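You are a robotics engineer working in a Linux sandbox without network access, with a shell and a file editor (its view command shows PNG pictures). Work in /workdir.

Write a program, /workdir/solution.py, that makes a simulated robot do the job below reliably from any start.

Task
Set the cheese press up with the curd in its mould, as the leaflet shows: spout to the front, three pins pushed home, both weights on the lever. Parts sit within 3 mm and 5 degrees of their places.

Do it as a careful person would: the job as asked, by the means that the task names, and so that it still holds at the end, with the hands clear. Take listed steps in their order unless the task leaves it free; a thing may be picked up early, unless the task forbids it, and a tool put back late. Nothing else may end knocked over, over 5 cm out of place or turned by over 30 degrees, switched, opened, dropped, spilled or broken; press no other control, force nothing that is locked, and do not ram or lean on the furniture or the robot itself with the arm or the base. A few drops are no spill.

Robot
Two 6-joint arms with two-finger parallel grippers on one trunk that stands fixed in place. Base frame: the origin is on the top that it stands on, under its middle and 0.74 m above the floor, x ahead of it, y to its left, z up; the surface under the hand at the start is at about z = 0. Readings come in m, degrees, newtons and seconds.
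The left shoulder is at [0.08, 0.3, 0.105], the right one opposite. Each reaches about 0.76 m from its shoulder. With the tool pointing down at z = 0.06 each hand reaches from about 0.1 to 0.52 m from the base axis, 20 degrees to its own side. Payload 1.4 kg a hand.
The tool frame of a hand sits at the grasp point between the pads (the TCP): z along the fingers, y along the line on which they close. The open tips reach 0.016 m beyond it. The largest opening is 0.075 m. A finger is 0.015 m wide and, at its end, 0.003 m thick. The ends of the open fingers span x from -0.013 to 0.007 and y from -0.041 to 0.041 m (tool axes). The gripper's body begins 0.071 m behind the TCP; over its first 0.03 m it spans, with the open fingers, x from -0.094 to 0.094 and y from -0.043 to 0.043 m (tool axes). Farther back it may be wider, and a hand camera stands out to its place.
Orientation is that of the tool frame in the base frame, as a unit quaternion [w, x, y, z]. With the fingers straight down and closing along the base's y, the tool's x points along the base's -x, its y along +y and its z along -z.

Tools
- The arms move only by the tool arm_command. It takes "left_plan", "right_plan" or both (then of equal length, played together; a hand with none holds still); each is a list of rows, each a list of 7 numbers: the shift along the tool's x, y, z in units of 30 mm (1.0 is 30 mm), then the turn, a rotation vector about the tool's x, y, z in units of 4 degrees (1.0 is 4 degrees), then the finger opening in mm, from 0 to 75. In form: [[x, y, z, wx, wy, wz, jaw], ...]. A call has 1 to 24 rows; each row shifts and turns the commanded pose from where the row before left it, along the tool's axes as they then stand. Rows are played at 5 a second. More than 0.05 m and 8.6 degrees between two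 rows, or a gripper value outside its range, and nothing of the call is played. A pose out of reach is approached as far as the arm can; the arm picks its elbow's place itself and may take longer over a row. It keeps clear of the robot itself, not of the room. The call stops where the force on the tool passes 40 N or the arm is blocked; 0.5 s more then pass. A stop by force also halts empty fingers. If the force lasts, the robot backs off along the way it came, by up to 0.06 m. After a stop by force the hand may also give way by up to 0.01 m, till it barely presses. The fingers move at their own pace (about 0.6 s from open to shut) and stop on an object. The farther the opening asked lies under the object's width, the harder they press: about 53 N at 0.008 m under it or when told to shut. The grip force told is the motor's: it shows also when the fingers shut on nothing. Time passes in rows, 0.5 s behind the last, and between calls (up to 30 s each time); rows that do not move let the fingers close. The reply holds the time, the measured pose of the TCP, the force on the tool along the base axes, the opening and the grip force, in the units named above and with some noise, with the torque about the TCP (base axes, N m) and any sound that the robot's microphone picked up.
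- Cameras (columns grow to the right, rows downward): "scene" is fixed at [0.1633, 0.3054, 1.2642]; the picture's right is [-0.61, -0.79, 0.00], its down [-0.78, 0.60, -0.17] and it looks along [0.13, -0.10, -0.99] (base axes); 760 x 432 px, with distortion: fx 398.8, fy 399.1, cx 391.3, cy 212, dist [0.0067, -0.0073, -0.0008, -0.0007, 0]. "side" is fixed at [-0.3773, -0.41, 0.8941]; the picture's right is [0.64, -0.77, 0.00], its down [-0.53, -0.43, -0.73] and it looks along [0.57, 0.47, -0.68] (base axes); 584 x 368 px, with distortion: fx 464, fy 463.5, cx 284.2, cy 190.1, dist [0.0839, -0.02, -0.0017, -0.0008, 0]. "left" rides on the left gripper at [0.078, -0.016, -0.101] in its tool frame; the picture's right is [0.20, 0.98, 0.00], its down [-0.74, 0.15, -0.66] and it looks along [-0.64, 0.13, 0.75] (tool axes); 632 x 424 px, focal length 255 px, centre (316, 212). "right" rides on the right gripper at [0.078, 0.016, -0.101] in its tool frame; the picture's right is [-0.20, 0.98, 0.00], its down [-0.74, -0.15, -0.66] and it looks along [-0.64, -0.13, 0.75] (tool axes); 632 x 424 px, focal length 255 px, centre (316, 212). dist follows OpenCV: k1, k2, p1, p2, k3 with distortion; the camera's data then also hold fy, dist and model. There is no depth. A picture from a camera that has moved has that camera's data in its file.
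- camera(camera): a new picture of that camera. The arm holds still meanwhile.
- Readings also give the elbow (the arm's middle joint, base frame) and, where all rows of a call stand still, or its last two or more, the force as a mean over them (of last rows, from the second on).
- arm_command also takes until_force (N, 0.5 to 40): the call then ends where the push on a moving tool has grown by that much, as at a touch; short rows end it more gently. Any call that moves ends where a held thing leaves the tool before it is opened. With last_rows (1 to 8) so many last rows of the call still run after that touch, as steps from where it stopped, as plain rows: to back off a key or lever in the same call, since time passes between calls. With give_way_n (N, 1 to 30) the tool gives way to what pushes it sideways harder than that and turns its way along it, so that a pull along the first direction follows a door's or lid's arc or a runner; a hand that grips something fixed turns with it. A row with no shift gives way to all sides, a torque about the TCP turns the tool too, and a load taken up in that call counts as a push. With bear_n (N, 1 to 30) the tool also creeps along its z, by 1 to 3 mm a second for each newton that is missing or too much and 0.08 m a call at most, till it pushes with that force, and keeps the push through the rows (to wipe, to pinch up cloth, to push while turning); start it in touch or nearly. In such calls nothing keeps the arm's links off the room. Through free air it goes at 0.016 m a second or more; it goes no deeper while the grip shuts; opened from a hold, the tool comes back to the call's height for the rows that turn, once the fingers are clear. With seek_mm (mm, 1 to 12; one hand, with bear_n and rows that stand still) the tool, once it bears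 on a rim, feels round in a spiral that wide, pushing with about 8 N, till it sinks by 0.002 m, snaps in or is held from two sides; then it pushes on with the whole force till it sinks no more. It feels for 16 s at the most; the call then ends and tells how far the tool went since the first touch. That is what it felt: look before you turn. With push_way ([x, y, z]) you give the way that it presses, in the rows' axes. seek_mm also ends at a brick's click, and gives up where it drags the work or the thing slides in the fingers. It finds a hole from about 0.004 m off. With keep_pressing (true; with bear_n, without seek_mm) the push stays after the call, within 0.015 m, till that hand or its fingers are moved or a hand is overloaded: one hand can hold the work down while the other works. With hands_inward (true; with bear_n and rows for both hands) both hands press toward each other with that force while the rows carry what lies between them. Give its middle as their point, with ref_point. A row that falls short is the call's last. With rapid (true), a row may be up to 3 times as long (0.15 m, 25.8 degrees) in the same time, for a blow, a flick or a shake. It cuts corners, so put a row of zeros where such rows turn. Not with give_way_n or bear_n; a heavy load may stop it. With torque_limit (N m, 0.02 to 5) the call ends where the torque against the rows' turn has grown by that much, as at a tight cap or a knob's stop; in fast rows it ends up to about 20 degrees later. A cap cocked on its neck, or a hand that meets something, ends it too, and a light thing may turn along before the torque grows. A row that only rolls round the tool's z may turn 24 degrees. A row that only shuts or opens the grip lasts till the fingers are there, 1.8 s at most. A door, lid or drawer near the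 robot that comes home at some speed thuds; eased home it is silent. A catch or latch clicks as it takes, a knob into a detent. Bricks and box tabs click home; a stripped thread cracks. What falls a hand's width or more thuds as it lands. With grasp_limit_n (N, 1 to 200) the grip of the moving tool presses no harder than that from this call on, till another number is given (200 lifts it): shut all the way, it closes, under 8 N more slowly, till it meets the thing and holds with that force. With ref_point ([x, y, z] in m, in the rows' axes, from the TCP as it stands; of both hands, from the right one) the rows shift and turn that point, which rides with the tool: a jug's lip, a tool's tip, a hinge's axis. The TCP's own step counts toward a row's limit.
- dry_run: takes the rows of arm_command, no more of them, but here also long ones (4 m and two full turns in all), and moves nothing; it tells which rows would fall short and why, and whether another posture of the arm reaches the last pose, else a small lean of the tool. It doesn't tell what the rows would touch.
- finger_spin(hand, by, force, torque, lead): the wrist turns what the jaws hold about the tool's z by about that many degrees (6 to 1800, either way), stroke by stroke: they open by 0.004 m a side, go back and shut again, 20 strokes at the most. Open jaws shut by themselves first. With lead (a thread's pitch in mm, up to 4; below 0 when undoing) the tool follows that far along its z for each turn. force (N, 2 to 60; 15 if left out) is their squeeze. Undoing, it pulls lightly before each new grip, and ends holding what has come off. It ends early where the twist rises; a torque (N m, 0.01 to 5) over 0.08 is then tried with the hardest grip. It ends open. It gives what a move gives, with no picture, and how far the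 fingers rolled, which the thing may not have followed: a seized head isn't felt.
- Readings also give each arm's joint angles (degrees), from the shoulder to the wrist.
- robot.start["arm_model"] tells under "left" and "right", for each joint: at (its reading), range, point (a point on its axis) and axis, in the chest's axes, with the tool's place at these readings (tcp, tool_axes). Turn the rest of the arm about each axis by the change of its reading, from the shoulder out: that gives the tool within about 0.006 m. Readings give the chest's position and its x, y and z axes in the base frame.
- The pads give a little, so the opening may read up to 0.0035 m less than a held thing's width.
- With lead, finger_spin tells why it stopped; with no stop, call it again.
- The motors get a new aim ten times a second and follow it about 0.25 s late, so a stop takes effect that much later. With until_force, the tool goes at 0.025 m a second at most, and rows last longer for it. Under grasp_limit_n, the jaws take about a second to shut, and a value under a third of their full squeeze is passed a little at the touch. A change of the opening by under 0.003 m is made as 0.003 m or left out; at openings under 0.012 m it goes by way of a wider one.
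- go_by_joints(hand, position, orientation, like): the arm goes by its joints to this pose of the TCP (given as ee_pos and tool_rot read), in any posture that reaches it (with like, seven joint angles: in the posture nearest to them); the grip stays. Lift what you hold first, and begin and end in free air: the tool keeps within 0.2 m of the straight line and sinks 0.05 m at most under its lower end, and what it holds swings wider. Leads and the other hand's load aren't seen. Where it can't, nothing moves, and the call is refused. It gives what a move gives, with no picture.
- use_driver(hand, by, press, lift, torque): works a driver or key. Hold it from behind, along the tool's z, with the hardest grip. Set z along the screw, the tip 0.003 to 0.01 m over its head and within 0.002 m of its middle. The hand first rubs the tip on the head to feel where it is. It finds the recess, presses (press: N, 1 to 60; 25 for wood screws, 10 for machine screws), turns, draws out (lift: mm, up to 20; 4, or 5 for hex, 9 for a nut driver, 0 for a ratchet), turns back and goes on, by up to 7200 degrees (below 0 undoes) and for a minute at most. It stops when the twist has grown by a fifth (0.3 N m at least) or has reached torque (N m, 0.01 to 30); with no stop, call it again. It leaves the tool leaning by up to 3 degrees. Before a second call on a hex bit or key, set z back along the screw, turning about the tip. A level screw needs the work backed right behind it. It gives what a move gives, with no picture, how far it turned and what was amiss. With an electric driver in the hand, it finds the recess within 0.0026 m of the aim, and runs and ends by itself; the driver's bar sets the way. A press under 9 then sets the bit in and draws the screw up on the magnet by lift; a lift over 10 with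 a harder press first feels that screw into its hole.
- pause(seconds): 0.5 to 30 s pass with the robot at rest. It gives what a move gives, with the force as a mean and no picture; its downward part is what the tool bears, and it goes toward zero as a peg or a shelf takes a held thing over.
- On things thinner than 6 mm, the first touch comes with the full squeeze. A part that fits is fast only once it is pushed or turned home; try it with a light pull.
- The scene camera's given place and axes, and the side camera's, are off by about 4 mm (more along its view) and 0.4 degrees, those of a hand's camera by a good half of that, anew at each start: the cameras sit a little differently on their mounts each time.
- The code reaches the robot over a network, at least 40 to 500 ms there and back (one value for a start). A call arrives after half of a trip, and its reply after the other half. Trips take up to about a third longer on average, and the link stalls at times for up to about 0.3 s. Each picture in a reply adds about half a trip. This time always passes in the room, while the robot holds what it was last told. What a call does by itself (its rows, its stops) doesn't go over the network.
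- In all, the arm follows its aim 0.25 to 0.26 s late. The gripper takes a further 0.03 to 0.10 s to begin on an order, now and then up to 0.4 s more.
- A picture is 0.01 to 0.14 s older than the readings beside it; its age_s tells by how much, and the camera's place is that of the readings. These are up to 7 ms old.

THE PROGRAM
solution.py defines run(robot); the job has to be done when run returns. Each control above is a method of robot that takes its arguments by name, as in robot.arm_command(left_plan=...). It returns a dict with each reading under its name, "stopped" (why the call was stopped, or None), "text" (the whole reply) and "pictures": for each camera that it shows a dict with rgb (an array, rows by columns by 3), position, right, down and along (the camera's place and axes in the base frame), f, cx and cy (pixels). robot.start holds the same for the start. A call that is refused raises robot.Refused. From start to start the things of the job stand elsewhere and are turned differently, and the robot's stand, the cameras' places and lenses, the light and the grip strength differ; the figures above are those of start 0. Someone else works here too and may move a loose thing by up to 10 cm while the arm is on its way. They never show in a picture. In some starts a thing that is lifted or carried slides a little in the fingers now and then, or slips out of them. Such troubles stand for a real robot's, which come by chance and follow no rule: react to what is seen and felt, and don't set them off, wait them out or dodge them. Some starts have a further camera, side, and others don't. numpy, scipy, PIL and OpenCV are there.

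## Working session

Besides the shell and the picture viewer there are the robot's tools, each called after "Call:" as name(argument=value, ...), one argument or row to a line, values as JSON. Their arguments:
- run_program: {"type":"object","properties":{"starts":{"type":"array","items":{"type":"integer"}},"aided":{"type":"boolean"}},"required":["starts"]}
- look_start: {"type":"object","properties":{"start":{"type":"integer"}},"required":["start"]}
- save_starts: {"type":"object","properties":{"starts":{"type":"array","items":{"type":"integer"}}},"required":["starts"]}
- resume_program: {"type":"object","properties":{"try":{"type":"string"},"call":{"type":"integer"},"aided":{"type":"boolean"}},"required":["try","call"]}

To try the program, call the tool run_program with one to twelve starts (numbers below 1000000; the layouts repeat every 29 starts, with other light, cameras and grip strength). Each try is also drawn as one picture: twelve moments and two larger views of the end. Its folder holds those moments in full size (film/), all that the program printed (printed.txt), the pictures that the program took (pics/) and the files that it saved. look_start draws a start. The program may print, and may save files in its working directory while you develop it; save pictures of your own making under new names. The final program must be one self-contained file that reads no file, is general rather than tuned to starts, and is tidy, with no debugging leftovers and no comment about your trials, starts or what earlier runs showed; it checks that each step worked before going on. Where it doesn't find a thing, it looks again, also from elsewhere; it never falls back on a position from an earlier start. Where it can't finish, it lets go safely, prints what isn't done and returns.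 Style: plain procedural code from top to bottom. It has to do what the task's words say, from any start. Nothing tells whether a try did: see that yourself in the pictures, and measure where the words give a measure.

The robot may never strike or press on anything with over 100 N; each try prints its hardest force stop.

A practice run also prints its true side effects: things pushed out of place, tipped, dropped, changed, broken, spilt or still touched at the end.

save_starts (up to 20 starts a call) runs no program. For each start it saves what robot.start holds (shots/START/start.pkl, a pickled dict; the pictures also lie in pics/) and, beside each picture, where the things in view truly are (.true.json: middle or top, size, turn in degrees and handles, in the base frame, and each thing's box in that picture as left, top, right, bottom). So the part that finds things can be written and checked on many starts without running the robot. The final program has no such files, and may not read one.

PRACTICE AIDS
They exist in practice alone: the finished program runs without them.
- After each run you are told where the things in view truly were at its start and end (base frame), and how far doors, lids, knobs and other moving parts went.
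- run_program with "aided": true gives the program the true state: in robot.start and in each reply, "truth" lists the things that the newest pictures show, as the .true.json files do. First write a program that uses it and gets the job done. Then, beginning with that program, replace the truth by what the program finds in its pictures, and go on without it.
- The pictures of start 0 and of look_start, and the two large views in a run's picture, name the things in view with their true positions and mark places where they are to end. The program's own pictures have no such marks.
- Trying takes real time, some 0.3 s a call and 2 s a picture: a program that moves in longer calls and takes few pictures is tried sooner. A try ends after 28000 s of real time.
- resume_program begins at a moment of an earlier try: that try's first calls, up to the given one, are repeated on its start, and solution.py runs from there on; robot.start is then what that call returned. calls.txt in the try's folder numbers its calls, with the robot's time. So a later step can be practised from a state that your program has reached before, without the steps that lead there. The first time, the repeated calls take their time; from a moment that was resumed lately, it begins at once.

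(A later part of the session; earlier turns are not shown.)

```bash
cd /workdir && cat s/k_seat.py s/m_run.py
```

```text
# ---------------------------------------------------------------- setting a part in its seat

MEETS = {'lever': (0, PIVOT_Y, PIVOT_Z), 'pin': (25, 0, 0), 'beam': (0, 0, 12), 'tray': (-30, 0, 9)}


def look_at_base(job, step, arms, lasting):
    """A picture from each hand measures its arm against the press and against the part that is to be met; gives the views."""
    looks = [(arm, hand_view(job, arm)) for arm in arms]
    views = [view for arm, view in looks if sight(job, arm, view, lasting=lasting and arm is arms[0]) or arm is arms[0] or step['onto']]
    if step['onto']:
        base = job['parts'][step['onto']]
        fit, T = measure(job, base, views, *play_of(base))
        log('onto', fit['share'], fit['count'], offset(T, base['T']) * SHOW, verr(base, T))
        for view in views: snap(job, view, [(base, T)])
        if fit['share'] > 0.5:
            base['T'] = T
        for arm, view in looks * (len(arms) > 1):
            sight_part(job, arm, view, base)
    return views


def look_at_seat(job, arm, step, pushing=False):
    """Measures the seat and the part in the hand. Where the other hand watches, its picture counts too."""
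    views = look_at_base(job, step, [arm] + [other(job, arm)] * job['watched'], not pushing)
    look_in_hand(job, arm, views)
    if step['through'] and not pushing:
        check_pivot(job, views)


def check_pivot(job, views):
    """The lever lies loose until its pin is in. If its hole is out of line with those of the fork, it has to be set again."""
    lever = job['parts']['lever']
    pivot = MM * np.array([0, PIVOT_Y, PIVOT_Z])
    fit, T = measure(job, lever, views, loose((1, 4, 1), (1, 0.5, 0.5)), (24, 10, 4, 3), place(lever['T'], pivot))
    aside = place(inv(job['press']['T']) @ T, pivot)[1] / MM - POST_Y
    log('pivot', fit['share'], fit['count'], aside)
    if fit['share'] > 0.7 and fit['count'] > 60:
        lever['T'] = T
        if abs(aside) > 2:
            job['parts'].pop('lever')['state'] = 'loose'
            raise Setback('the lever has shifted in its fork')


def play_of(part):
    """How a seated part can still move, as arguments of measure."""
    if part['kind'] == 'lever':
        return loose(1.5, (1, 0.7, 0.7)), (7, 4, 3), place(part['T'], MM * np.array([0, PIVOT_Y, PIVOT_Z]))
    return loose((1, 1, 0.3), (0.1, 0.1, 0.5)), (7, 4, 3)


def seat_errors(job, arm, step):
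    return off_way(job, step, pose_of(job, arm['holds']))


def tool_goal(job, arm, step, mm):
    return along(job, step, mm) @ arm['turn'] @ inv(arm['grip'])


def aim_at(job, arm, step, mm, step_length=0.004, aside=(0, 0, 0)):
    """Moves the aim to where a free part would stand so far before its seat."""
    goal = joints_for(arm, at(*aside) @ tool_goal(job, arm, step, mm)) + arm['slack']
    if np.isnan(goal).any():
        raise failure(arm, 'the seat of the %s is out of reach' % step['name'])
    return play(job, arm, paced(arm['hand'], np.array([arm['aim'], goal]), step_length))


def lead_error(job, arm, step):
    """How far (mm) the held part is off its way, mainly at the end that goes in first."""
    P, seat = pose_of(job, arm['holds']), along(job, step, 0)
    aside = off_way(job, step, P)[1]
    if step['kind'] not in ('pin', 'lever'):
        return aside
    tip = MM * np.array((39, 0, 0) if step['kind'] == 'pin' else (0, 136, 10))
    return max(np.linalg.norm((place(P, tip) - place(seat, tip))[[1, 2] if step['kind'] == 'pin' else [0]]) / MM, aside / 3)


def line_up(job, arm, step, mm, within, tries=4):
    """Corrects and looks until the part is seen to stand in line with its seat. Play in the joints shows only in pictures."""
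    for _ in range(tries):
        if seat_errors(job, arm, step)[1] > 16:
            raise Setback('the %s has shifted in the fingers' % step['name'])
        for _ in range(4):
            glide(job, arm, tool_goal(job, arm, step, mm))
            if lead_error(job, arm, step) < 0.7 * within and abs(seat_errors(job, arm, step)[0] - mm) < 1:
                break
        look_at_seat(job, arm, step)
        log('line up', *seat_errors(job, arm, step), lead_error(job, arm, step))
        if lead_error(job, arm, step) < within:
            break
    arm['slack'] = arm['aim'] - joints_for(arm, tool_goal(job, arm, step, seat_errors(job, arm, step)[0]))


def feed(job, arm, step, end, lead, aside=(0, 0, 0)):
    """Moves the part on its way until it is so many millimetres before the seat, or the aim has the given lead on it."""
    depth = mark = seat_errors(job, arm, step)[0]
    for _ in range(24):
        mark = max(mark - 10, end) if mark > end else mark - max(depth - end, 1)
        mark = max(mark, depth - max(lead, 10 * (mark >= end)) - 1)
        stopped = aim_at(job, arm, step, mark, aside=aside)['stopped']
        depth, off = seat_errors(job, arm, step)
        log('feed', mark, depth, off, offset(tool(arm), tool_goal(job, arm, step, depth)) * SHOW, arm['force'], stopped)
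        if depth < end + 0.8 or stopped or depth - mark > lead or np.linalg.norm(arm['force']) > 28 or (off > 5 and gentle(arm)):
            break
    return depth


def feel_around(job, arm, step, lead):
    """Keeps a part that is stuck pressed on, while the aim circles ever wider round the way until the part slips in.
    The lever has a slot to find, so it only sways."""
    stuck, way = seat_errors(job, arm, step)[0], step['way']
    across = np.cross(way, (0, 1, 0)) if step['kind'] != 'lever' else np.array([1.0, 0, 0])
    angles, radii = np.radians(np.arange(48) * 30.0), np.linspace(2, 7, 48)
    shifts = radii[:, None] * (np.outer(np.cos(angles), -across) + np.outer(np.sin(angles), (0, step['kind'] != 'lever', 0)))
    goals = joints_for(arm, pose(shifts * MM) @ tool_goal(job, arm, step, stuck - lead)) + arm['slack']
    for rows in np.split(goals, 12):
        if np.isnan(rows).any() or play(job, arm, rows)['stopped'] or seat_errors(job, arm, step)[0] < stuck - 2.2:
            break
    log('felt', stuck, *seat_errors(job, arm, step), np.flatnonzero((goals == rows[0]).all(1))[0], arm['force'])


def enter(job, arm, step, entry):
    """Gets the part through an opening on its way."""
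    firm = step['kind'] in ('pin', 'plunger', 'beam', 'lever')
    inside = max(entry - (9 if firm else 7), step['stop'] - 1)
    for attempt in range(4):
        line_up(job, arm, step, entry + 2.5, {'tray': 1.3, 'pin': 0.9}.get(step['kind'], 0.7) * 0.85 ** attempt)
        if feed(job, arm, step, inside, step['lead']) > inside + 2 and firm:
            feel_around(job, arm, step, 0.5 * step['lead'] + 1.5)
            feed(job, arm, step, inside, step['lead'])
        look_at_seat(job, arm, step, True)
        depth, aside = seat_errors(job, arm, step)
        log('entered', depth, aside)
        if depth < (entry + inside) / 2 and (aside < 4 or not gentle(arm)):
            return
        aim_at(job, arm, step, entry + 4)
    raise failure(arm, 'the %s does not go in' % step['name'])


def push_home(job, arm, step):
    """Presses a pin in ever harder until it is seen to be home."""
    for lead, near in ((9, 1.2), (16, 2.5), (24, 3), (32, 3)):
        if feed(job, arm, step, -3, lead) > 4:
            feel_around(job, arm, step, 0.7 * lead)
            feed(job, arm, step, -3, lead)
        look_at_seat(job, arm, step, True)
        depth = seat_errors(job, arm, step)[0]
        log('pushed', lead, depth, job['sound'])
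        if depth < near or np.linalg.norm(arm['force']) > 28:
            return


def watch(job, arm, step):
    """Takes the other hand to where it sees the held part meet its seat."""
    thing = arm['holds']
    ahead = arm_blocks(dict(arm, q=joints_for(arm, tool_goal(job, arm, step, step['stop']))))
    spot = place(pose_of(job, thing), MM * np.array(MEETS.get(step['kind'], (0, 0, 0))))
    job['watched'] = view_from(job, other(job, arm), [thing, job['parts'].get(step['onto'], job['press'])], spot, ahead)


def insert(job, arm, step):
    """Moves the held part from before its seat into it."""
    look_at_seat(job, arm, step)
    watch(job, arm, step)
    look_at_seat(job, arm, step)
    entries = [entry for entry in step['entries'] if entry - 7 < seat_errors(job, arm, step)[0]]
    for entry in entries:
        if entry != entries[0]:
            feed(job, arm, step, entry + 4, step['lead'])
        enter(job, arm, step, entry)
    if step['kind'] == 'pin':
        push_home(job, arm, step)
    elif step['kind'] == 'lever':
        feed(job, arm, step, 2, step['lead'])
        for _ in range(4):
            line_up(job, arm, step, 0, 1.5, 2)
            aim_at(job, arm, step, 0, aside=(0, 0, -3))
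            if abs(seat_errors(job, arm, step)[0]) < 0.8:
                break
        return
    elif step['kind'] == 'weight':
        askew = place(inv(job['press']['T']), seat_of(job, step)[:3, 3])[0] / MM
        feed(job, arm, step, step['stop'], step['lead'], (-askew, 0, 0))
        return
    else:
        if not entries:
            line_up(job, arm, step, seat_errors(job, arm, step)[0] + 1.5, 1.5, 2)
        feed(job, arm, step, step['stop'] - (step['stop'] == 0), step['lead'])
    aim_at(job, arm, step, seat_errors(job, arm, step)[0])


def set_part(job, arm, step):
    thing, P = arm['holds'], pose_of(job, arm['holds'])
    job['watched'], arm['slack'] = False, arm['aim'] - arm['q']
    if on_its_way(job, step, P):
        arm['turn'] = nearest_turn(job, step, P)
    else:
        arm['turn'] = seat_turn(job, arm, step)[1]
        park(job, other(job, arm))
        travel(job, arm, joints_for(arm, tool_goal(job, arm, step, hover(step))))
    insert(job, arm, step)
    look_at_seat(job, arm, step, True)
    log('release', *seat_errors(job, arm, step))
    let_go(job, arm)
    return [arm] + [other(job, arm)] * job['watched']


def back_out(job, arm, step):
    """Draws a held part back out of the way to its seat."""
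    P = pose_of(job, arm['holds'])
    if on_its_way(job, step, P):
        glide(job, arm, pose(job['press']['T'][:3, :3] @ step['way'] * (hover(step) + 10 - off_way(job, step, P)[0]) * MM) @ tool(arm), 0.006)


def misfit(job, step, P):
    """By how many millimetres and degrees a part at P is out of its seat."""
    K, seat = KINDS[step['kind']], seat_of(job, step) @ nearest_turn(job, step, P)
    middle = K['balls'][:, :3].mean(0)
    angle = apart(P, seat)[1] if len(K['turns']) < 3 else np.degrees(np.arccos(min(P[:3, 2] @ seat[:3, 2], 1)))
    return np.linalg.norm(place(P, middle) - place(seat, middle)) / MM, angle


def yellowness(view, mould, radii, height):
    """How yellow the picture is on some rings of the mould, as far as they show."""
    X = place(mould['T'], MM * np.vstack([circle(48) * r + height * UP for r in radii]))
    uv = pixels(view, place(inv(view['T']), X[~hidden(view['T'][:3, 3], X, shifted(KINDS['mould']['shape'], mould['T'])['solids'] + view['arms'])]))
    u, v = uv[((uv >= 0) & (uv < view['size'])).all(1)].astype(int).T
    return np.median(view['lab'][v, u, 2] / (view['lab'][v, u, 0] + 16)) if len(u) > 8 else np.nan


def curd_has_sunk(view, mould):
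    """Whether the curd's colour shows down in the mould, and no longer at its mouth."""
    outside, mouth, inside = (yellowness(view, mould, *rings) for rings in (((33.5,), 66), ((29,), 72), ((6, 14, 22), 58)))
    log('sunk', outside, mouth, inside)
    return inside - outside > 0.07 and mouth < (inside + outside) / 2


def find_in_seat(job, step, thing, arms):
    """The pose at which these hands see a part in its seat or on the way to it, or None.
    It is taken to be guided by its seat, unless the pictures show much more of it somewhere else."""
    views, middle = look_at_base(job, step, arms, True), KINDS[step['kind']]['balls'][:, :3].mean(0)
    if step['kind'] == 'curd' and any(curd_has_sunk(view, job['parts']['mould']) for view in views):
        return seat_of(job, step)
    along_way = np.abs(step['way'])
    guided = loose(0.7 + 1.8 * along_way, 0.7 + (7 if step['kind'] == 'pin' else 1) * along_way)
    tries, found = [(0, guided, 1.15), (0, loose(2.5, 2), 1)] + [(depth, loose(2.5, 6), 0.95) for depth in np.arange(7, step['entries'][0] + 4, 7)], []
    for depth, basis, favour in tries:
        start = pose(step['way'] * depth * MM) @ seat_of(job, step)
        fit, T = measure(job, thing, views, basis, (12, 5, 3), place(start, middle), start)
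        found.append((favour * fit['share'] * (fit['count'] >= 12 and fit['turn seen'] and on_its_way(job, step, T)), T))
        if max(share for share, _ in found) > 0.9:
            break
    share, T = max(found, key=lambda f: f[0])
    log('seated', step['name'], np.array([f[0] for f in found[:4]]) * 100, *misfit(job, step, T), verr(thing, T))
    for view in views: snap(job, view, [(thing, T)])
    return T if share > 0.55 else None


# ---------------------------------------------------------------- the job

THINGS = ('press', 'leaflet', 'tray', 'beam', 'lever', 'follower', 'weight', 'weight', 'pin', 'pin', 'pin', 'mould', 'curd', 'plunger', 'plunger stand', 'curd stand')


def new_job(robot):
    things = [{'kind': sort, 'T': None, 'upset': False, 'state': 'fixed' if sort in ('press', 'leaflet') else 'loose'} for sort in THINGS]
    job = {'robot': robot, 'arms': {hand: new_arm(robot.start, hand) for hand in SIDE}, 'things': things, 'press': things[0], 'parts': {}, 'ghosts': [],
           'cameras': [name for name in ('scene', 'side') if name in robot.start['pictures']],
           'fixtures': block(790, 900, -2000, 2000, 0, 2000)['blocks']}
    note(job, robot.start)
    return job


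def get_bearings(job):
    """Finds the press, moves the arms out of the cameras' way, finds the parts and calibrates the arms.
    Until all parts are found, the arms keep above the height that any of them has."""
    start = job['robot'].start['pictures']
    for name in job['cameras']:
        for thing in job['things'][:2]:
            if thing['T'] is None:
                thing['T'] = search(job, thing, fixed_view(job, start[name]))
    job['fixtures'] += block(-2000, 2000, -2000, 2000, 0, 70)['blocks']
    for hand, arm in job['arms'].items():
        view = placed(job, arm, make_view(start[hand]))
        seat_camera(arm, view)
        if job['press']['T'] is not None:
            sight(job, arm, placed(job, arm, view), 0.7)
        park(job, arm)
    survey(job)
    if job['press']['T'] is None:
        raise Setback('the press is nowhere to be seen')
    for arm in job['arms'].values():
        calibrate(job, arm)
        park(job, arm)
    look_around(job, [thing for thing in missing(job) if thing['state'] == 'loose' and not thing['kind'].endswith('stand')])
    job['fixtures'].pop()


def next_part(job, step):
    """The thing to use for a step: one that is in a hand or on its way already, else the one that is easiest to take."""
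    things = [thing for thing in job['things'] if thing['kind'] == step['kind'] and thing['state'] != 'set']
    for thing in things:
        if thing['state'] == 'held' or (thing['T'] is not None and on_its_way(job, step, thing['T'])):
            return thing
    for effort in range(4):
        if effort == 1 or any(thing['upset'] and thing['T'] is None for thing in things):
            clear_view(job)
        if effort == 2:
            job['ghosts'].clear()
            things[0]['upset'] = True
        if effort == 3:
            look_around(job, things[:1])
        else:
            survey(job)
        found = [thing for thing in things if thing['T'] is not None]
        if found:
            return found[0] if len(found) == 1 else max(found, key=lambda thing: grip_worth(job, thing, step))
    raise Setback('the %s is nowhere to be seen' % step['kind'])


def grip_worth(job, thing, step):
    try:
        choice = choose_grip(job, thing, step)
    except Setback:
        return -9
    return choice['worth'] - 0.3 * ('stop' in choice)


def clear_view(job):
    for arm in job['arms'].values():
        if not arm['holds']:
            park(job, arm)


def check_hands(job):
    """Finds out whether the hands still hold their things. Gives the thing that has been lost, if any."""
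    note(job, job['robot'].pause(seconds=1.5))
    lost = None
    for arm in job['arms'].values():
        if arm['holds']:
            try:
                look_in_hand(job, arm, [hand_view(job, arm)], True)
            except Setback:
                if is_empty(arm):
                    lost, arm['holds'] = arm['holds'], None
                    lost.update(T=None, state='loose', upset=True, near=tool(arm)[:3, 3])
                    set_jaw(job, arm, 20)
                    withdraw(job, arm)
    return lost


def look_at_place(job, step, thing):
    """Looks from a good side at a part's seat; gives the pose at which the part is there, or None."""
    thing['T'] = seat_of(job, step)
    spot = place(thing['T'], MM * np.array(MEETS.get(step['kind'], (0, 0, 0))))
    for arm in sorted(job['arms'].values(), key=lambda arm: -SIDE[arm['hand']] * spot[1]):
        park(job, other(job, arm))
        if view_from(job, arm, [thing, job['parts'].get(step['onto'], job['press'])], spot):
            return find_in_seat(job, step, thing, [arm])


def settle(job, step, thing, T, allowance):
    """Notes where a part was seen after it left the hand, and tells whether it is in its seat."""
    thing['T'] = T
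    if T is None or not np.all(np.array(misfit(job, step, T)) < np.array([2.5, 2] if step['kind'] == 'mould' else [2.5, 4]) * allowance):
        return False
    thing['state'] = 'set'
    job['parts'][step['name']] = thing
    if step['kind'] != 'lever':
        seat = seat_of(job, step)
        thing['T'] = seat @ rz(np.degrees(rotvec(inv(seat) @ T)[2]) * (step['kind'] == 'tray'))
    return True


def is_seated(job, step, thing, arms, allowance=1.0):
    """Checks a part with the hands' cameras from where they are and, in doubt, again from the best side."""
    if arms and settle(job, step, thing, find_in_seat(job, step, thing, arms), allowance):
        return True
    return settle(job, step, thing, look_at_place(job, step, thing), allowance)


def give_back(job, step):
    """Lays down what the hands hold."""
    for arm in job['arms'].values():
        if arm['holds']:
            back_out(job, arm, step)
            put_aside(job, arm)


def do_step(job, step):
    """Does one step of the leaflet, and after a setback tries again from what it then finds. Gives the arms that look on."""
    for arm in job['arms'].values():
        arm['failures'].clear()
    for attempt in range(9):
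        allowance = 1 + 0.05 * attempt
        try:
            lost = check_hands(job) if attempt else None
            if lost and np.linalg.norm(lost['near'] - seat_of(job, step)[:3, 3]) < 0.2 and is_seated(job, step, lost, [], allowance):
                return []
            undone = [earlier for earlier in LEAFLET if earlier['name'] == step['through'] and earlier['name'] not in job['parts']]
            if undone or attempt in (2, 5):
                give_back(job, step)
            for earlier in undone:
                do_step(job, earlier)
            thing = next_part(job, step)
            arms = set_part(job, bring(job, thing, step), step)
            if is_seated(job, step, thing, arms, allowance):
                return [arm for arm in arms if not parked(arm)]
            raise Setback('the %s is not in its seat' % step['name'])
        except Setback as setback:
            print('%s, try %d: %s' % (step['name'], attempt + 1, setback))
            log('SETBACK', setback)
    raise Setback('the %s could not be set' % step['name'])


def keep_seated(job, step, arms):
    """Sets the part of an earlier step again if it has come out of its seat."""
    thing = job['parts'].pop(step['name'])
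    thing['state'] = 'loose'
    if not is_seated(job, step, thing, arms):
        print('The %s has come out of its seat.' % step['name'])
        do_step(job, step)


def clear_hands(job, step):
    """Lays down what the hands still hold and takes them away from the press."""
    for attempt in range(4):
        try:
            check_hands(job)
            give_back(job, step)
            for arm in list(job['arms'].values())[::1 - 2 * (attempt % 2)]:
                park(job, arm)
            return
        except Setback as setback:
            print('While clearing the hands: %s' % setback)


def run(robot):
    job, step = new_job(Spy(robot)), LEAFLET[0]
    try:
        get_bearings(job)
        for step in LEAFLET:
            log('=====', step['name']); keep(job, step)
            arms = do_step(job, step)
            if step['onto'] == 'mould':
                keep_seated(job, LEAFLET[1], arms)
    except Setback as setback:
        print('Stopped: %s.' % setback)
    clear_hands(job, step)
    left = [step['name'] for step in LEAFLET if step['name'] not in job['parts']]
    print('Not done: %s.' % ', '.join(left) if left else 'The cheese press is set up.')
```

```bash
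cd /workdir && cat s/e_arm.py s/f_plan.py s/g_move.py
```

```text
# ---------------------------------------------------------------- the arms' kinematics and their errors
# An arm's calibration: six joint offsets (degrees), the shift (mm) and tilt (degrees) of its stand,
# four joints' sag under gravity (degrees per N m), and the shift and turn of its camera on the gripper.
# What is left over at the latest sight of the press is the arm's shift, which holds until it travels on.

SIDE = {'left': 1, 'right': -1}
LOWEST = np.array([-148.0, -88, 2, -88, 2, -118])
HIGHEST = np.array([173.0, 118, 175, 88, 178, 118])
CAL_MEAN = np.r_[np.zeros(10), -0.8, 0.07, 0.08, 0.25, 0.3, np.zeros(6)]
CAL_SIGMA = np.r_[1, 1, 1.5, 3.5, 1.5, 3, 15, 12, 5, 0.5, 0.5, 0.05, 0.1, 0.15, 0.3, 0.6, 0.6, 0.6, 0.25, 0.25, 0.25]
MASSES = ((1, 1.5, (0, 0, 0.13, 1)), (2, 1.0, (0.12, 0, 0.05, 1)), (3, 0.45, (0.03, 0, -0.05, 1)), (4, 0.4, (0, 0, -0.02, 1)), (5, 0.8, (0, 0, -0.08, 1)))


def link_frames(hand, q):
    """The frames of the six links and of the tool, as the readings tell them."""
    s = SIDE[hand]
    F = [hinge(2, -s * q[..., 0], (0.06, 0.3 * s, 0.105))]
    for T in (hinge(1, q[..., 1], (0.02, 0, 0)), hinge(1, q[..., 2] - 90, (0, 0, 0.264)), hinge(1, q[..., 3] - 90, (0.245, 0, 0.06)),
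              hinge(0, s * (q[..., 4] - 90), (0, 0, -0.074)), hinge(2, s * q[..., 5]), pose((-0.044, 0, -0.1662)) @ DOWN):
        F.append(F[-1] @ T)
    return F


def solve_joints(hand, T):
    s, x, z = SIDE[hand], T[..., :3, 0], T[..., :3, 2]
    wrist = T[..., :3, 3] - 0.044 * x - 0.1662 * z - (0.06, 0.3 * s, 0.105)
    bearing = np.arctan2(wrist[..., 1], wrist[..., 0])
    c, n = np.cos(bearing), np.sin(bearing)
    pitch = np.arctan2(z[..., 0] * c + z[..., 1] * n, -z[..., 2])
    r = np.hypot(wrist[..., 0], wrist[..., 1]) - 0.02 - 0.074 * np.sin(pitch)
    h = wrist[..., 2] + 0.074 * np.cos(pitch)
    upper, fore = 0.264, np.hypot(0.245, 0.06)
    k = (r * r + h * h - upper ** 2 - fore ** 2) / (2 * upper * fore)
    bend = np.arccos(np.where(np.abs(k) < 0.995, k, np.nan))
    shoulder = np.arctan2(r, h) - np.arctan2(fore * np.sin(bend), upper + fore * k)
    elbow = bend + np.arctan2(0.06, 0.245)
    back = -np.stack([c * np.cos(pitch), n * np.cos(pitch), np.sin(pitch)], -1)
    roll = np.arctan2(np.sum(np.cross(back, x) * z, -1), np.sum(back * x, -1))
    swing = np.arcsin(np.clip(z[..., 1] * c - z[..., 0] * n, -1, 1))
    return np.degrees(np.stack([-s * bearing, shoulder, elbow, np.pi - pitch - shoulder - elbow, np.pi / 2 + s * swing, -s * roll], -1))


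def joint_room(q):
    """Degrees left to the nearest joint limit, the elbow's full stretch and the wrist's gimbal lock included."""
    room = np.minimum(q - LOWEST, HIGHEST - q)
    room[..., 2] = np.minimum(room[..., 2], (q[..., 2] - 28) / 2)
    room[..., 4] -= 20
    return np.nan_to_num(room.min(-1), nan=-99.0)


def joint_errors(hand, q, cal):
    F, out = link_frames(hand, q), np.zeros(q.shape) + cal[:6]
    for j in range(1, 5):
        axis = F[j][..., :3, 1] if j < 4 else SIDE[hand] * F[j][..., :3, 0]
        moment = sum(9.81 * mass * ((F[k] @ np.array(middle))[..., :3] - F[j][..., :3, 3]) for k, mass, middle in MASSES if k >= j)
        out[..., j] += cal[10 + j] * (moment[..., 0] * axis[..., 1] - moment[..., 1] * axis[..., 0])
    return out


def stand(arm, cal):
    return arm['shift'] @ at(*cal[6:9]) @ rx(cal[9]) @ ry(cal[10])


def true_frames(arm, q, cal=None):
    cal = arm['cal'] if cal is None else cal
    B = stand(arm, cal)
    return [B @ F for F in link_frames(arm['hand'], q + joint_errors(arm['hand'], q, cal))]


def joints_for(arm, T):
    """The joint readings at which the tool truly stands at T."""
    q = solve_joints(arm['hand'], inv(stand(arm, arm['cal'])) @ T)
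    return q - joint_errors(arm['hand'], q - arm['cal'][:6], arm['cal'])


def mount(arm, cal=None):
    cal = arm['cal'] if cal is None else cal
    return nudged(arm['mount'], np.r_[cal[15:18] * MM, np.radians(cal[18:21])], np.zeros(3))


def tool(arm):
    return true_frames(arm, arm['q'])[6]


def twists(A, B, about):
    D = A @ inv(B)
    return np.concatenate([(D[..., :3, :3] @ about[..., None])[..., 0] + D[..., :3, 3] - about, rotvec(D)], -1)


def camera_slopes(arm, q, about):
    """The hand camera's poses, and how they move with each figure of the calibration."""
    now = true_frames(arm, q)[6] @ mount(arm)
    tried = arm['cal'] + 0.01 * np.eye(len(CAL_MEAN))
    return now, np.stack([twists(true_frames(arm, q, cal)[6] @ mount(arm, cal), now, about) / 0.01 for cal in tried], -1)


def recalibrate(arm):
    """Fits the calibration to the arm's sights of the press."""
    q, seen, about, info = (np.array(column) for column in zip(*arm['sights']))
    alike = (np.abs(q[:, None] - q).max(2) < 6).sum(1)
    weight = inv(inv(info + 1e-3 * np.eye(6)) + loose(0.7, 0.15) ** 2)
    arm['shift'] = np.eye(4)
    for turn in range(3):
        now, J = camera_slopes(arm, q, about)
        miss = twists(seen, now, about)
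        trust = 1 / (1 + turn * np.einsum('ni,nij,nj->n', miss, weight, miss) / 60) / alike
        JW = np.einsum('nik,nij,n->nkj', J, weight, trust)
        H = np.einsum('nkj,njl->kl', JW, J) + np.diag(CAL_SIGMA ** -2.0)
        arm['cal'] = arm['cal'] + np.linalg.solve(H, np.einsum('nkj,nj->k', JW, miss) + (CAL_MEAN - arm['cal']) / CAL_SIGMA ** 2)
    arm['spread'] = inv(H)


# ---------------------------------------------------------------- keeping clear of things

FINGER_BALLS = MM * np.array([(x, r + splay, z, r) for z, r, splay, far, n in (
    (14.5, 1.5, 0, -6, 3), (8, 2, 0, -11, 3), (1, 2.4, 0, -16, 3), (-7, 2.9, 0, -22, 4), (-16, 3.7, 0, -30, 4), (-26, 5.8, 0, -40, 4),
    (-38, 8, 1, -52, 4), (-50, 10, 2, -66, 4), (-62, 11, 2, -90, 5)) for x in np.linspace(7 - r, far + r, n)])
PLATE_BALLS = MM * np.array([(x, y, -81, 11) for x in np.linspace(-84, -4, 5) for y in (-33, -11, 11, 33) if abs(y) > 20 or x in (-84, -4)])
LINK_BALLS = ((1, (0, 0, 0.12), (0, 0, 0.264), 3, 0.05), (2, (0.04, 0, 0.05), (0.245, 0, 0.06), 7, 0.039), (3, (0, 0, -0.036), (0.03, 0, -0.05), 2, 0.045),
              (3, (0.072, 0, -0.072), (0.072, 0, -0.072), 1, 0.042), (6, (-0.044, 0, -0.11), (-0.044, 0, -0.2), 4, 0.036))
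LINK_BOXES = ((0, (-65, 65, -60, 60, -105, 55)), (1, (-45, 45, -50, 50, 0, 305)), (2, (0, 280, -38, 38, 10, 100)), (3, (-30, 105, -38, 38, -110, 30)),
              (6, (0, 104, -34, 34, -130, -94)))
TRUNK = join(block(-48, 48, -48, 48, 0, 100, 48), shifted(block(-18, 18, -18, 18, 60, 900, 18), at(52, 0, 0) @ ry(-23.5)))['blocks']
FINGERS, LINKS, FAR = 2 * len(FINGER_BALLS), sum(n for *_, n, _ in LINK_BALLS), 0.04


def shoulder_blocks(y, height):
    return join(block(20, 100, y - 120, y + 120, 0, 72), block(0, 120, y - 60, y + 60, 0, height, 60))['blocks']


def arm_balls(arm, q, jaw, load=None, F=None):
    """Centres and radii of balls that cover the arm, fingers first, for each set of joint readings."""
    F, s = F or true_frames(arm, q), SIDE[arm['hand']]
    gap = np.zeros(q.shape[:-1] + (1, 3))
    gap[..., 0, 1] = jaw * MM / 2
    finger = FINGER_BALLS[:, :3] + gap
    camera = MM * np.array([(86, -16 * s, -110, 19)] + [(x, -0.2 * x * s, -112, 8) for x in (0, 16, 32, 48, 62)])
    rigid = np.vstack([PLATE_BALLS, camera] + ([] if load is None else [load]))
    P = [place(F[6], finger), place(F[6], finger * (1, -1, 1)), place(F[6], rigid[:, :3])]
    P += [place(F[k], np.linspace(a, b, n)) for k, a, b, n, _ in LINK_BALLS]
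    return np.concatenate(P, -2), np.concatenate([FINGER_BALLS[:, 3]] * 2 + [rigid[:, 3]] + [[r] * n for *_, n, r in LINK_BALLS])


def distances(P, r, blocks):
    """How far each ball is from the nearest block, up to FAR."""
    flat = P.reshape(-1, 3)
    radii = np.broadcast_to(r, P.shape[:-1]).ravel()
    reach = radii + FAR
    out = np.full(len(flat), FAR)
    for B, half, corner in blocks:
        extent = np.abs(B[:3, :3]) @ half
        near = np.flatnonzero(np.abs(flat[:, 1] - B[1, 3]) < extent[1] + reach)
        near = near[(np.abs(flat[near] - B[:3, 3]) < extent + reach[near, None]).all(1)]
        Q = np.abs((flat[near] - B[:3, 3]) @ B[:3, :3]) - half + (corner, corner, 0)
        side = np.hypot(np.maximum(Q[:, 0], 0), np.maximum(Q[:, 1], 0)) + np.minimum(Q[:, :2].max(1), 0) - corner
        d = np.hypot(np.maximum(side, 0), np.maximum(Q[:, 2], 0)) + np.minimum(np.maximum(side, Q[:, 2]), 0)
        out[near] = np.minimum(out[near], d - radii[near])
    return out.reshape(P.shape[:-1])


def body_gaps(arm, q, jaw, load):
    """How far each ball of the arm is from the robot itself. The robot judges that by its readings, so this does too."""
    F = link_frames(arm['hand'], q)
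    P, r = arm_balls(arm, q, jaw, load, F)
    y, hand = 300 * SIDE[arm['hand']], np.r_[:len(r) - LINKS, len(r) - 5:len(r)]
    d, upper = distances(P, r, TRUNK + shoulder_blocks(-y, 400)), place(inv(F[1]), P[..., hand, :])
    upper[..., 2] -= np.clip(upper[..., 2], -0.03, 0.264)
    own = np.minimum(distances(P[..., hand, :], r[hand], shoulder_blocks(y, 165)), np.linalg.norm(upper, axis=-1) - 44 * MM - r[hand])
    d[..., hand] = np.minimum(d[..., hand], own)
    return d


def ball_gaps(arm, q, jaw, blocks, load=None):
    """How far each ball of the arm is from the blocks, the table and the robot itself. The fingertips are given some grace."""
    P, r = arm_balls(arm, q, jaw, load)
    d = np.minimum(distances(P, r, blocks), P[..., 2] - r) + np.maximum(9 * MM - 1.4 * r, 0) * (np.arange(len(r)) < FINGERS)
    return np.minimum(d, body_gaps(arm, q, jaw, load))


def clearance(arm, q, jaw, blocks, load=None):
    return ball_gaps(arm, q, jaw, blocks, load).min(-1)


def obstacles(job, without=()):
    blocks = list(job['fixtures'])
    for thing in job['things']:
        if thing['T'] is not None and thing['state'] != 'held' and not any(thing is other for other in without):
            blocks += [(thing['T'] @ B, half, r) for B, half, r in KINDS[thing['kind']]['shape']['blocks']]
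    return blocks


def ease(arm, T, jaw, blocks):
    """How easily the arm takes paths of tool poses: 1 is ample, below 0 is not at all. Postures in which it has failed count less."""
    q = joints_for(arm, T)
    reach = np.minimum(joint_room(q).min(-1) / 10, 1)
    room, able = np.zeros(reach.shape), reach > 0
    if able.any():
        room[able] = np.minimum((clearance(arm, q[able], np.broadcast_to(jaw, able.shape)[able][:, None], blocks).min(-1) - 3 * MM) / (12 * MM), 1)
    twist = np.nan_to_num(((q[..., 0, 4] - 90) / 250) ** 2 + (q[..., 0, 5] / 400) ** 2)
    trust = np.prod([1 - 0.75 * np.exp(-(np.abs(np.nan_to_num(q) - failed).max(-1).min(-1) / 22) ** 2) for failed in arm['failures']], 0)
    return np.where(able & (room > 0), trust * (0.6 * np.minimum(reach, room) + 0.2 * (reach + room) * (1 - twist)), -1)


def other(job, arm):
    return job['arms']['right' if arm['hand'] == 'left' else 'left']


def arm_blocks(arm):
    """Blocks that cover an arm and what it holds."""
    P, r = arm_balls(arm, arm['q'], arm['gap'])
    finger = np.array([1, 14, 22, 26, 30, 33])
    some = np.r_[finger, finger + FINGERS // 2, FINGERS + np.array([0, 3, 6, 7, 10, 13]), len(r) - LINKS - 6, len(r) - LINKS - 3, len(r) - LINKS:len(r)]
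    blocks = [(pose(P[i]), np.full(3, r[i] + 18 * MM), r[i] + 18 * MM) for i in some]
    if arm['holds']:
        blocks += [(tool(arm) @ arm['grip'] @ B, half, corner) for B, half, corner in KINDS[arm['holds']['kind']]['shape']['blocks']]
    return blocks


def carried(arm):
    """Balls of the held thing in the tool frame."""
    if not arm['holds']:
        return None
    balls = KINDS[arm['holds']['kind']]['balls']
    return np.c_[place(arm['grip'], balls[:, :3]), balls[:, 3]]


def gentle(arm):
    """Whether the arm holds something soft, and so only lightly."""
    return bool(arm['holds']) and KINDS[arm['holds']['kind']]['squeeze'] < 10


def surroundings(job, arm):
    """The arm's opening, what it has to keep clear of, and its load."""
    return arm['gap'] if arm['holds'] else max(arm['gap'], arm['jaw']), obstacles(job) + arm_blocks(other(job, arm)), carried(arm)


def way_check(job, arm, ends, margin):
    """A function that tells what share of a straight move of the joints is free. Only what is tight at an end may be tight near it."""
    around = surroundings(job, arm)
    at_ends = ball_gaps(arm, ends, *around)
    axis, least = (arm['grip'][:3, 2], np.cos(np.radians(18))) if gentle(arm) else (-UP, np.cos(np.radians(65)))
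    least = min(least, (true_frames(arm, ends)[6][:, 2, :3] @ axis).min() - 0.05)

    def free(a, b):
        q = np.linspace(a, b, int(np.abs((b - a) * (1, 1, 1, 0.6, 0.6, 0.6)).max() / 1.5) + 2)
        away = np.abs((q[:, None] - ends) * (1, 1, 1, 0.6, 0.6, 0.3)).max(2)[..., None]
        needed = np.minimum((np.minimum(at_ends, 0.6 * margin) - 2 * MM + 0.04 * margin * away).min(1), margin)
        good = (ball_gaps(arm, q, *around) >= needed).all(1) & (true_frames(arm, q)[6][:, 2, :3] @ axis >= least)
        return 1.0 if good.all() else max(np.argmin(good) - 2, 0) / len(q)
    return free


def waypoints(arm, ends, rng):
    """Random joint readings between the ends, first near the straight way and then ever farther from it."""
    A, B = true_frames(arm, ends)[6]
    for i in range(250):
        s, spread = np.clip(rng.uniform(-0.3, 1.3), 0, 1), rng.uniform(0.1, 1) * min(0.4 + i / 30, 1)
        q = joints_for(arm, nudged(nudged(A, s * offset(B, A)), spread * (rng.normal(size=6) * (0.09, 0.09, 0.04, 0.1, 0.1, 0.5) + (0, 0, 0.04, 0, 0, 0))))
        if i % 3 == 2 or joint_room(q[None])[0] < 2:
            q = ends[0] + s * (ends[1] - ends[0]) + 45 * spread * (rng.normal(size=6) * 0.7 - (0, 0.5, 0.2, 0, 0, 0))
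        yield np.clip(q, LOWEST + (2, 2, 32, 2, 22, 2), HIGHEST - 2)


def search_way(arm, ends, free, rng):
    """Grows a tree of free moves from either end until the two meet, then cuts the corners."""
    trees = [[[ends[0]]], [[ends[1]]]]
    for i, aim in enumerate(waypoints(arm, ends, rng)):
        grown = []
        for tree in trees[::1 if i % 2 else -1]:
            branch = min(tree, key=lambda b: np.abs(b[-1] - aim).sum())
            share = free(branch[-1], aim)
            if share > 0:
                aim = branch[-1] + share * (aim - branch[-1])
                tree.append(branch + [aim])
                grown.append(share)
        if len(grown) == 2 and grown[1] == 1:
            break
    else:
        return None
    path = trees[0][-1] + trees[1][-1][-2::-1]
    for _ in range(25):
        i, j = np.sort(rng.integers(0, len(path) - 1, 2))
        a, b = (path[k] + rng.uniform() * (path[k + 1] - path[k]) for k in (i, j))
        if i < j and free(a, b) == 1:
            path = path[:i + 1] + [a, b] + path[j + 1:]


def route(job, arm, goal, margin):
    """Joint readings that lead to the goal with this margin, or None. A load takes the shortest and lowest of several ways."""
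    ends, rng = np.array([arm['q'], goal]), np.random.default_rng(1)
    if clearance(arm, ends[1:], *surroundings(job, arm))[0] < -8 * MM:
        return None
    free = way_check(job, arm, ends, margin)
    if free(*ends) == 1:
        return ends
    paths = [search_way(arm, ends, free, rng)]
    if paths[0] is None or not arm['holds']:
        return paths[0]
    paths += [search_way(arm, ends, free, rng) for _ in range(4)]
    tools = [(link_frames(arm['hand'], path)[6][:, :3, 3], path) for path in paths if path is not None]
    return min(tools, key=lambda t: np.linalg.norm(np.diff(t[0], axis=0), axis=1).sum() + 2 * t[0][:, 2].max())[1]


# ---------------------------------------------------------------- moving

class Setback(Exception):
    """A step did not go as meant; the message says how."""


def failure(arm, message, q=None):
    """A setback that has to do with the arm's posture, which is then avoided for the rest of the step."""
    arm['failures'].append(arm['q'] if q is None else q)
    return Setback(message)


def read_pose(reply, hand):
    w, x, y, z = reply[hand + '_tool_rot']
    return pose(reply[hand + '_ee_pos'], Rotation.from_quat([x, y, z, w]).as_matrix())


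def note(job, reply):
    for hand, arm in job['arms'].items():
        arm['q'] = solve_joints(hand, read_pose(reply, hand))
        arm['gap'] = reply[hand + '_finger_gap'] / MM
        arm['force'] = np.array(reply[hand + '_contact_force'])
    job['sound'] = reply.get('sound')
    if 'click' in reply.get('text', '') or 'thud' in reply.get('text', ''): log('SOUND', reply['text'][-150:])
    return reply


def new_arm(start, hand):
    view, T = make_view(start['pictures'][hand]), read_pose(start, hand)
    given = inv(T) @ view['T']
    return {'hand': hand, 'lens': view, 'given mount': given, 'mount': given, 'cal': CAL_MEAN.copy(), 'spread': np.diag(CAL_SIGMA ** 2),
            'shift': np.eye(4), 'sights': [], 'failures': [], 'aim': solve_joints(hand, T), 'jaw': 75.0, 'holds': None, 'grip': None}


def play(job, arm, aims, **options):
    """Moves the motors' aim through these joint angles, one to a row."""
    hand = arm['hand']
    for i in range(0, len(aims), 24):
        T = link_frames(hand, np.vstack([arm['aim'], aims[i:i + 24]]))[6]
        steps = inv(T[:-1]) @ T[1:]
        rows = np.c_[steps[:, :3, 3] / 0.03, np.degrees(rotvec(steps)) / 4, np.full(len(steps), arm['jaw'])]
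        reply = note(job, job['robot'].arm_command(**{hand + '_plan': rows.tolist()}, **options))
        if 'out of reach' in reply['text']:
            reply = dict(reply, stopped=reply['stopped'] or 'out of reach')
        arm['aim'] = arm['q'] if reply['stopped'] else aims[i:i + 24][-1]
        if reply['stopped']:
            break
    return reply


def paced(hand, path, step):
    """Rows along a path of joint angles, each moving the tool by about one step at most, gently at both ends."""
    q = np.vstack([np.linspace(a, b, 20, endpoint=False) for a, b in zip(path, path[1:])] + [path[-1]])
    T = link_frames(hand, q)[6]
    steps = inv(T[:-1]) @ T[1:]
    effort = np.maximum(np.linalg.norm(steps[:, :3, 3], axis=1), np.linalg.norm(rotvec(steps), axis=1) * 0.3)
    s = np.r_[0, np.cumsum(effort + 1e-9)]
    pace = np.r_[0.4, np.ones(int(s[-1] / step)), 0.5, 0.2]
    marks = np.cumsum(pace) / pace.sum() * s[-1]
    return np.stack([np.interp(marks, s, q[:, j]) for j in range(6)], -1)


def travel(job, arm, goal):
    """Goes to these joint readings by a free way. Tight stretches are taken slowly and in pieces, each from the readings."""
    for margin in (28 * MM, 20 * MM, 13 * MM, 8 * MM):
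        path = route(job, arm, goal, margin)
        if path is not None:
            break
    else:
        raise failure(arm, 'no free way for the %s arm' % arm['hand'], goal)
    rows = paced(arm['hand'], path, 0.012)
    tight = clearance(arm, rows, *surroundings(job, arm)) < 21 * MM
    log('travel', arm['hand'], margin * 1e3, len(path), len(rows), tight.sum())
    while len(rows):
        n = 4 if tight[:3].any() else np.argmax(np.r_[tight, True, True][1:]) + 1
        n = len(rows) if len(rows) < n + 3 else n
        arm['aim'] = arm['q']
        reply = play(job, arm, paced(arm['hand'], np.vstack([arm['q'], rows[:n]]), 0.014 if tight[:3].any() or gentle(arm) else 0.03))
        if reply['stopped']:
            raise failure(arm, 'the %s arm was stopped: %s' % (arm['hand'], reply['stopped']), goal)
        if np.abs(arm['q'] - rows[n - 1]).max() > 8:
            raise failure(arm, 'the %s arm has not kept to its way' % arm['hand'], goal)
        rows, tight = rows[n:], tight[n:]
    arm['shift'] = np.eye(4)


def line_to(arm, T):
    now = tool(arm)
    q = joints_for(arm, np.array([nudged(now, offset(T, now) * s) for s in np.linspace(0, 1, 7)]))
    if joint_room(q).min() < -1.5:
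        raise failure(arm, 'out of the %s arm\'s reach' % arm['hand'])
    return q


def glide(job, arm, T, step=0.015, **options):
    """Moves the tool straight to T."""
    q = line_to(arm, T)
    return play(job, arm, paced(arm['hand'], q + arm['aim'] - q[0], step), **options)


def set_jaw(job, arm, mm, **options):
    arm['jaw'] = float(np.clip(mm, 0, 75))
    return play(job, arm, np.array([arm['aim']] * 2), **options)


# ---------------------------------------------------------------- looking with the hand cameras

def arm_solids(arm, whole=True):
    """What an arm hides from a camera: its fingers and gripper and, for any camera but its own, all the rest."""
    F = true_frames(arm, arm['q'])
    parts = [(6, finger_shape(arm['gap']))] + whole * [(k, box(*size, ANY)) for k, size in LINK_BOXES]
    return [planes @ inv(F[k]) for k, form in parts for planes in form['solids']]


def placed(job, arm, view):
    view.update(T=tool(arm) @ mount(arm), arms=arm_solids(arm, False) + arm_solids(other(job, arm)))
    return view


def hand_view(job, arm):
    view = make_view(job['robot'].camera(camera=arm['hand'])['pictures'][arm['hand']])
    arm['q'] = solve_joints(arm['hand'], view['T'] @ inv(arm['given mount']))
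    return placed(job, arm, view)


def seat_camera(arm, view):
    """Corrects the camera's place on the gripper by where the fingers show."""
    view = dict(view, T=arm['given mount'], arms=[])
    fit = align([view], finger_shape(arm['gap']), [], view['T'][:3, 3], loose(2.2, 0.22), (16, 7, 4, 3))
    if fit['share'] > 0.8:
        arm['mount'] = inv(fit['move']) @ arm['given mount']
    return fit['share'] > 0.8


def pose_of(job, thing):
    return next((tool(arm) @ arm['grip'] for arm in job['arms'].values() if arm['holds'] is thing), thing['T'])


def shape_of(job, thing):
    form = KINDS[thing['kind']]['shape']
    for arm in job['arms'].values():
        if arm['holds'] is thing and thing['kind'] == 'curd':
            form = squashed(form, arm['grip'][1, :3], min(arm['gap'] / arm['width'], 1))
    return shifted(form, pose_of(job, thing))


def solids(job, without):
    return [planes for thing in job['things'] if thing is not without and thing['T'] is not None for planes in shape_of(job, thing)['solids']]


def sight(job, arm, view, least=0.6, lasting=True):
    """Calibrates the arm by how the press shows in its picture; while the arm pushes, only for the moment."""
    about, press = tool(arm)[:3, 3], job['press']
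    _, J = camera_slopes(arm, arm['q'], about)
    basis = np.linalg.cholesky(J @ arm['spread'] @ J.T + loose(0.8, 0.2) ** 2)
    doubt = 255 * (np.linalg.norm(basis[3:]) + np.linalg.norm(basis[:3]) / 0.2)
    reaches = (50, 20, 8, 4, 3) if doubt > 10 else (16, 7, 4, 3) if doubt > 4.5 else (7, 4, 3)
    fit = align([view], shape_of(job, press), solids(job, press), about, basis, reaches)
    if fit['share'] < 0.75:
        wider = align([view], shape_of(job, press), solids(job, press), about, 2.5 * basis, (reaches[0] + 12,) + reaches)
        fit, basis = (wider, 2.5 * basis) if wider['share'] > fit['share'] + 0.08 else (fit, basis)
    log('sight', arm['hand'], fit['share'], fit['count'], doubt, offset(fit['move'] @ pose(about), pose(about)) * SHOW)
    if fit['share'] < least or fit['count'] < 40:
        return False
    seen = inv(fit['move']) @ view['T']
    if lasting:
        arm['sights'].append((arm['q'], seen, about, inv(basis).T @ (fit['info'] - np.eye(6)) @ inv(basis) / 3))
        recalibrate(arm)
    arm['shift'] = seen @ inv(tool(arm) @ mount(arm)) @ arm['shift']
    placed(job, arm, view)
    return True


def viewpoints(job, arm, spots, nearest, farthest, avoid=()):
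    """Joint readings, well above the table, from which the hand's camera has most of these spots in view: first squarely, then askance."""
    rng, found = np.random.default_rng(0), []
    blocks = obstacles(job) + arm_blocks(other(job, arm)) + block(-2000, 2000, -2000, 2000, 0, 70)['blocks'] + list(avoid)
    for rolled, panned, lowered, margin in ((70, 18, -8, 33 * MM), (130, 44, 8, 28 * MM), (130, 44, 8, 28 * MM)):
        bearing, slant, roll, pan, tilt, distance = rng.uniform((0, 92, -rolled, -panned, -33, nearest), (360, 165, rolled, panned, lowered, farthest), (30000, 6)).T
        camera = pose(spots.mean(0)) @ rz(bearing) @ rx(slant) @ pose(np.outer(distance, -UP)) @ rz(roll) @ ry(pan) @ rx(tilt)
        q = joints_for(arm, camera @ inv(mount(arm)))
        Y = np.einsum('nmi,nij->nmj', spots - camera[:, None, :3, 3], camera[:, :3, :3])
        shown = (np.abs(Y[..., 0]) < 1.1 * Y[..., 2]) & (Y[..., 1] > -0.75 * Y[..., 2]) & (Y[..., 1] < 0.2 * Y[..., 2])
        q = q[(joint_room(q) > 5) & (shown.mean(1) > 0.6) & np.all([np.abs(q - failed).max(1) > 15 for failed in arm['failures']], 0)][:2000]
        found += list(q[clearance(arm, q, 75, blocks) > margin])
        if len(found) > 100:
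            break
    return np.reshape(found, (-1, 6))


def insight(view, form, blockers, about):
    """What a look from this view would tell of a shape's pose near a point. Distance along the view is never seen well."""
    e = visible_edges(view, view['T'], form, blockers + view['arms'])
    J, ray = np.c_[e['slope'], np.cross(e['X'] - about, e['slope'])] @ loose(1.5, 1.2), np.r_[unit(about - view['T'][:3, 3]), 0, 0, 0]
    return inv(inv(J.T @ J / 3 + 1e-3 * np.eye(6)) + np.outer(ray, ray))


def view_from(job, arm, subjects, spot, avoid=()):
    """Takes the hand to where its camera best adds to what the other one shows of these things at a spot. Tells whether it got there."""
    q, rated, mate = viewpoints(job, arm, spot[None], 0.12, 0.4, avoid)[:120], [], other(job, arm)
    forms = [(shape_of(job, subject), solids(job, subject)) for subject in subjects]
    known = [np.eye(6) + 0.3 * insight(placed(job, mate, dict(mate['lens'])), *form, spot) * bool(mate['holds']) for form in forms]
    for joints in q:
        view = placed(job, dict(arm, q=joints), dict(arm['lens']))
        rated.append(sum(np.trace(inv(before + insight(view, *form, spot))) for form, before in zip(forms, known)) + np.abs(joints - arm['q']).max() / 600)
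    for best in np.argsort(rated)[:4]:
        if route(job, arm, q[best], 20 * MM) is not None:
            log('view from', arm['hand'], len(q), rated[best])
            travel(job, arm, q[best])
            return True
    return False


def calibrate(job, arm):
    """Sights the press from several sides, each time from where the arm is least sure of itself."""
    press = job['press']['T']
    spots = place(press, MM * np.array([(x, y, 20) for x in (-67, 67) for y in (-120, 0, 120)] + [(0, y, z) for y in (POST_Y, -POST_Y) for z in (80, 150)]))
    q, sights = viewpoints(job, arm, spots, 0.17, 0.33), 0
    for _ in range(min(len(q), 12)):
        J = camera_slopes(arm, q, np.tile(place(press, (0, 0, 0.1)), (len(q), 1)))[1] / np.diag(loose(0.7, 0.15))[:, None]
        gain = np.linalg.slogdet(np.eye(6) + J @ arm['spread'] @ np.swapaxes(J, 1, 2))[1]
        best = np.argmax(gain * (sights > 0) - np.abs(q - arm['q']).max(1) / 150)
        travel(job, arm, q[best])
        q = np.delete(q, best, 0)
        view = hand_view(job, arm)
        if arm['mount'] is arm['given mount'] and seat_camera(arm, view):
            placed(job, arm, view)
        sights += sight(job, arm, view, 0.75)
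        if sights == 7:
            break
    if sights < 3:
        raise Setback('the %s hand does not make out the press' % arm['hand'])


def home_in(job, arm, T, within=0.5 * MM, tries=5):
    """Glides to T and corrects what the joints' friction leaves."""
    for _ in range(tries):
        reply = glide(job, arm, T)
        distance, angle = apart(tool(arm), T)
        if reply['stopped'] or (distance < within and angle < within * 600):
            break
    return reply


def sight_part(job, arm, view, part):
    """Corrects the arm for the moment by how a seated part shows in its picture."""
    about = tool(arm)[:3, 3]
    fit = align([view], shape_of(job, part), solids(job, part), about, loose(1.5, 0.15), (5, 3))
    if fit['share'] > 0.5:
        arm['shift'] = inv(fit['move']) @ arm['shift']
        placed(job, arm, view)


def measure(job, thing, views, basis, reaches, about=None, T=None):
    """Fits a thing's pose to the views, from where it was last seen or from T; gives the fit and that pose."""
    now = pose_of(job, thing)
    T = now if T is None else T
    fit = align(views, shifted(shape_of(job, thing), T @ inv(now)), solids(job, thing), T[:3, 3] if about is None else about, basis, reaches)
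    fit['turn seen'], T = turn_to_spout(job, thing, views, fit['move'] @ T) if thing['kind'] == 'tray' else (True, fit['move'] @ T)
    return fit, T


def turn_to_spout(job, tray, views, T):
    """The tray is round but for its spout. Tells whether that shows, and turns the tray's pose until it fits too."""
    blockers, best, found = solids(job, tray) + shifted(KINDS['tray']['shape'], T)['solids'], 0.4, T
    for turn in (0, -5, 5, -10, 10, -16, 16, -22, 22):
        fit = align(views, shifted(SPOUT, T @ rz(turn)), blockers, T[:3, 3], np.radians(4) * np.r_[0, 0, 0, T[:3, 2]][:, None], (16, 7, 4))
        score = fit['share'] * min(fit['count'] / 16, 1) - abs(turn) / 120
        if score > best:
            best, found = score, fit['move'] @ T @ rz(turn)
        if best > 0.6:
            break
    return best > 0.4, found
```

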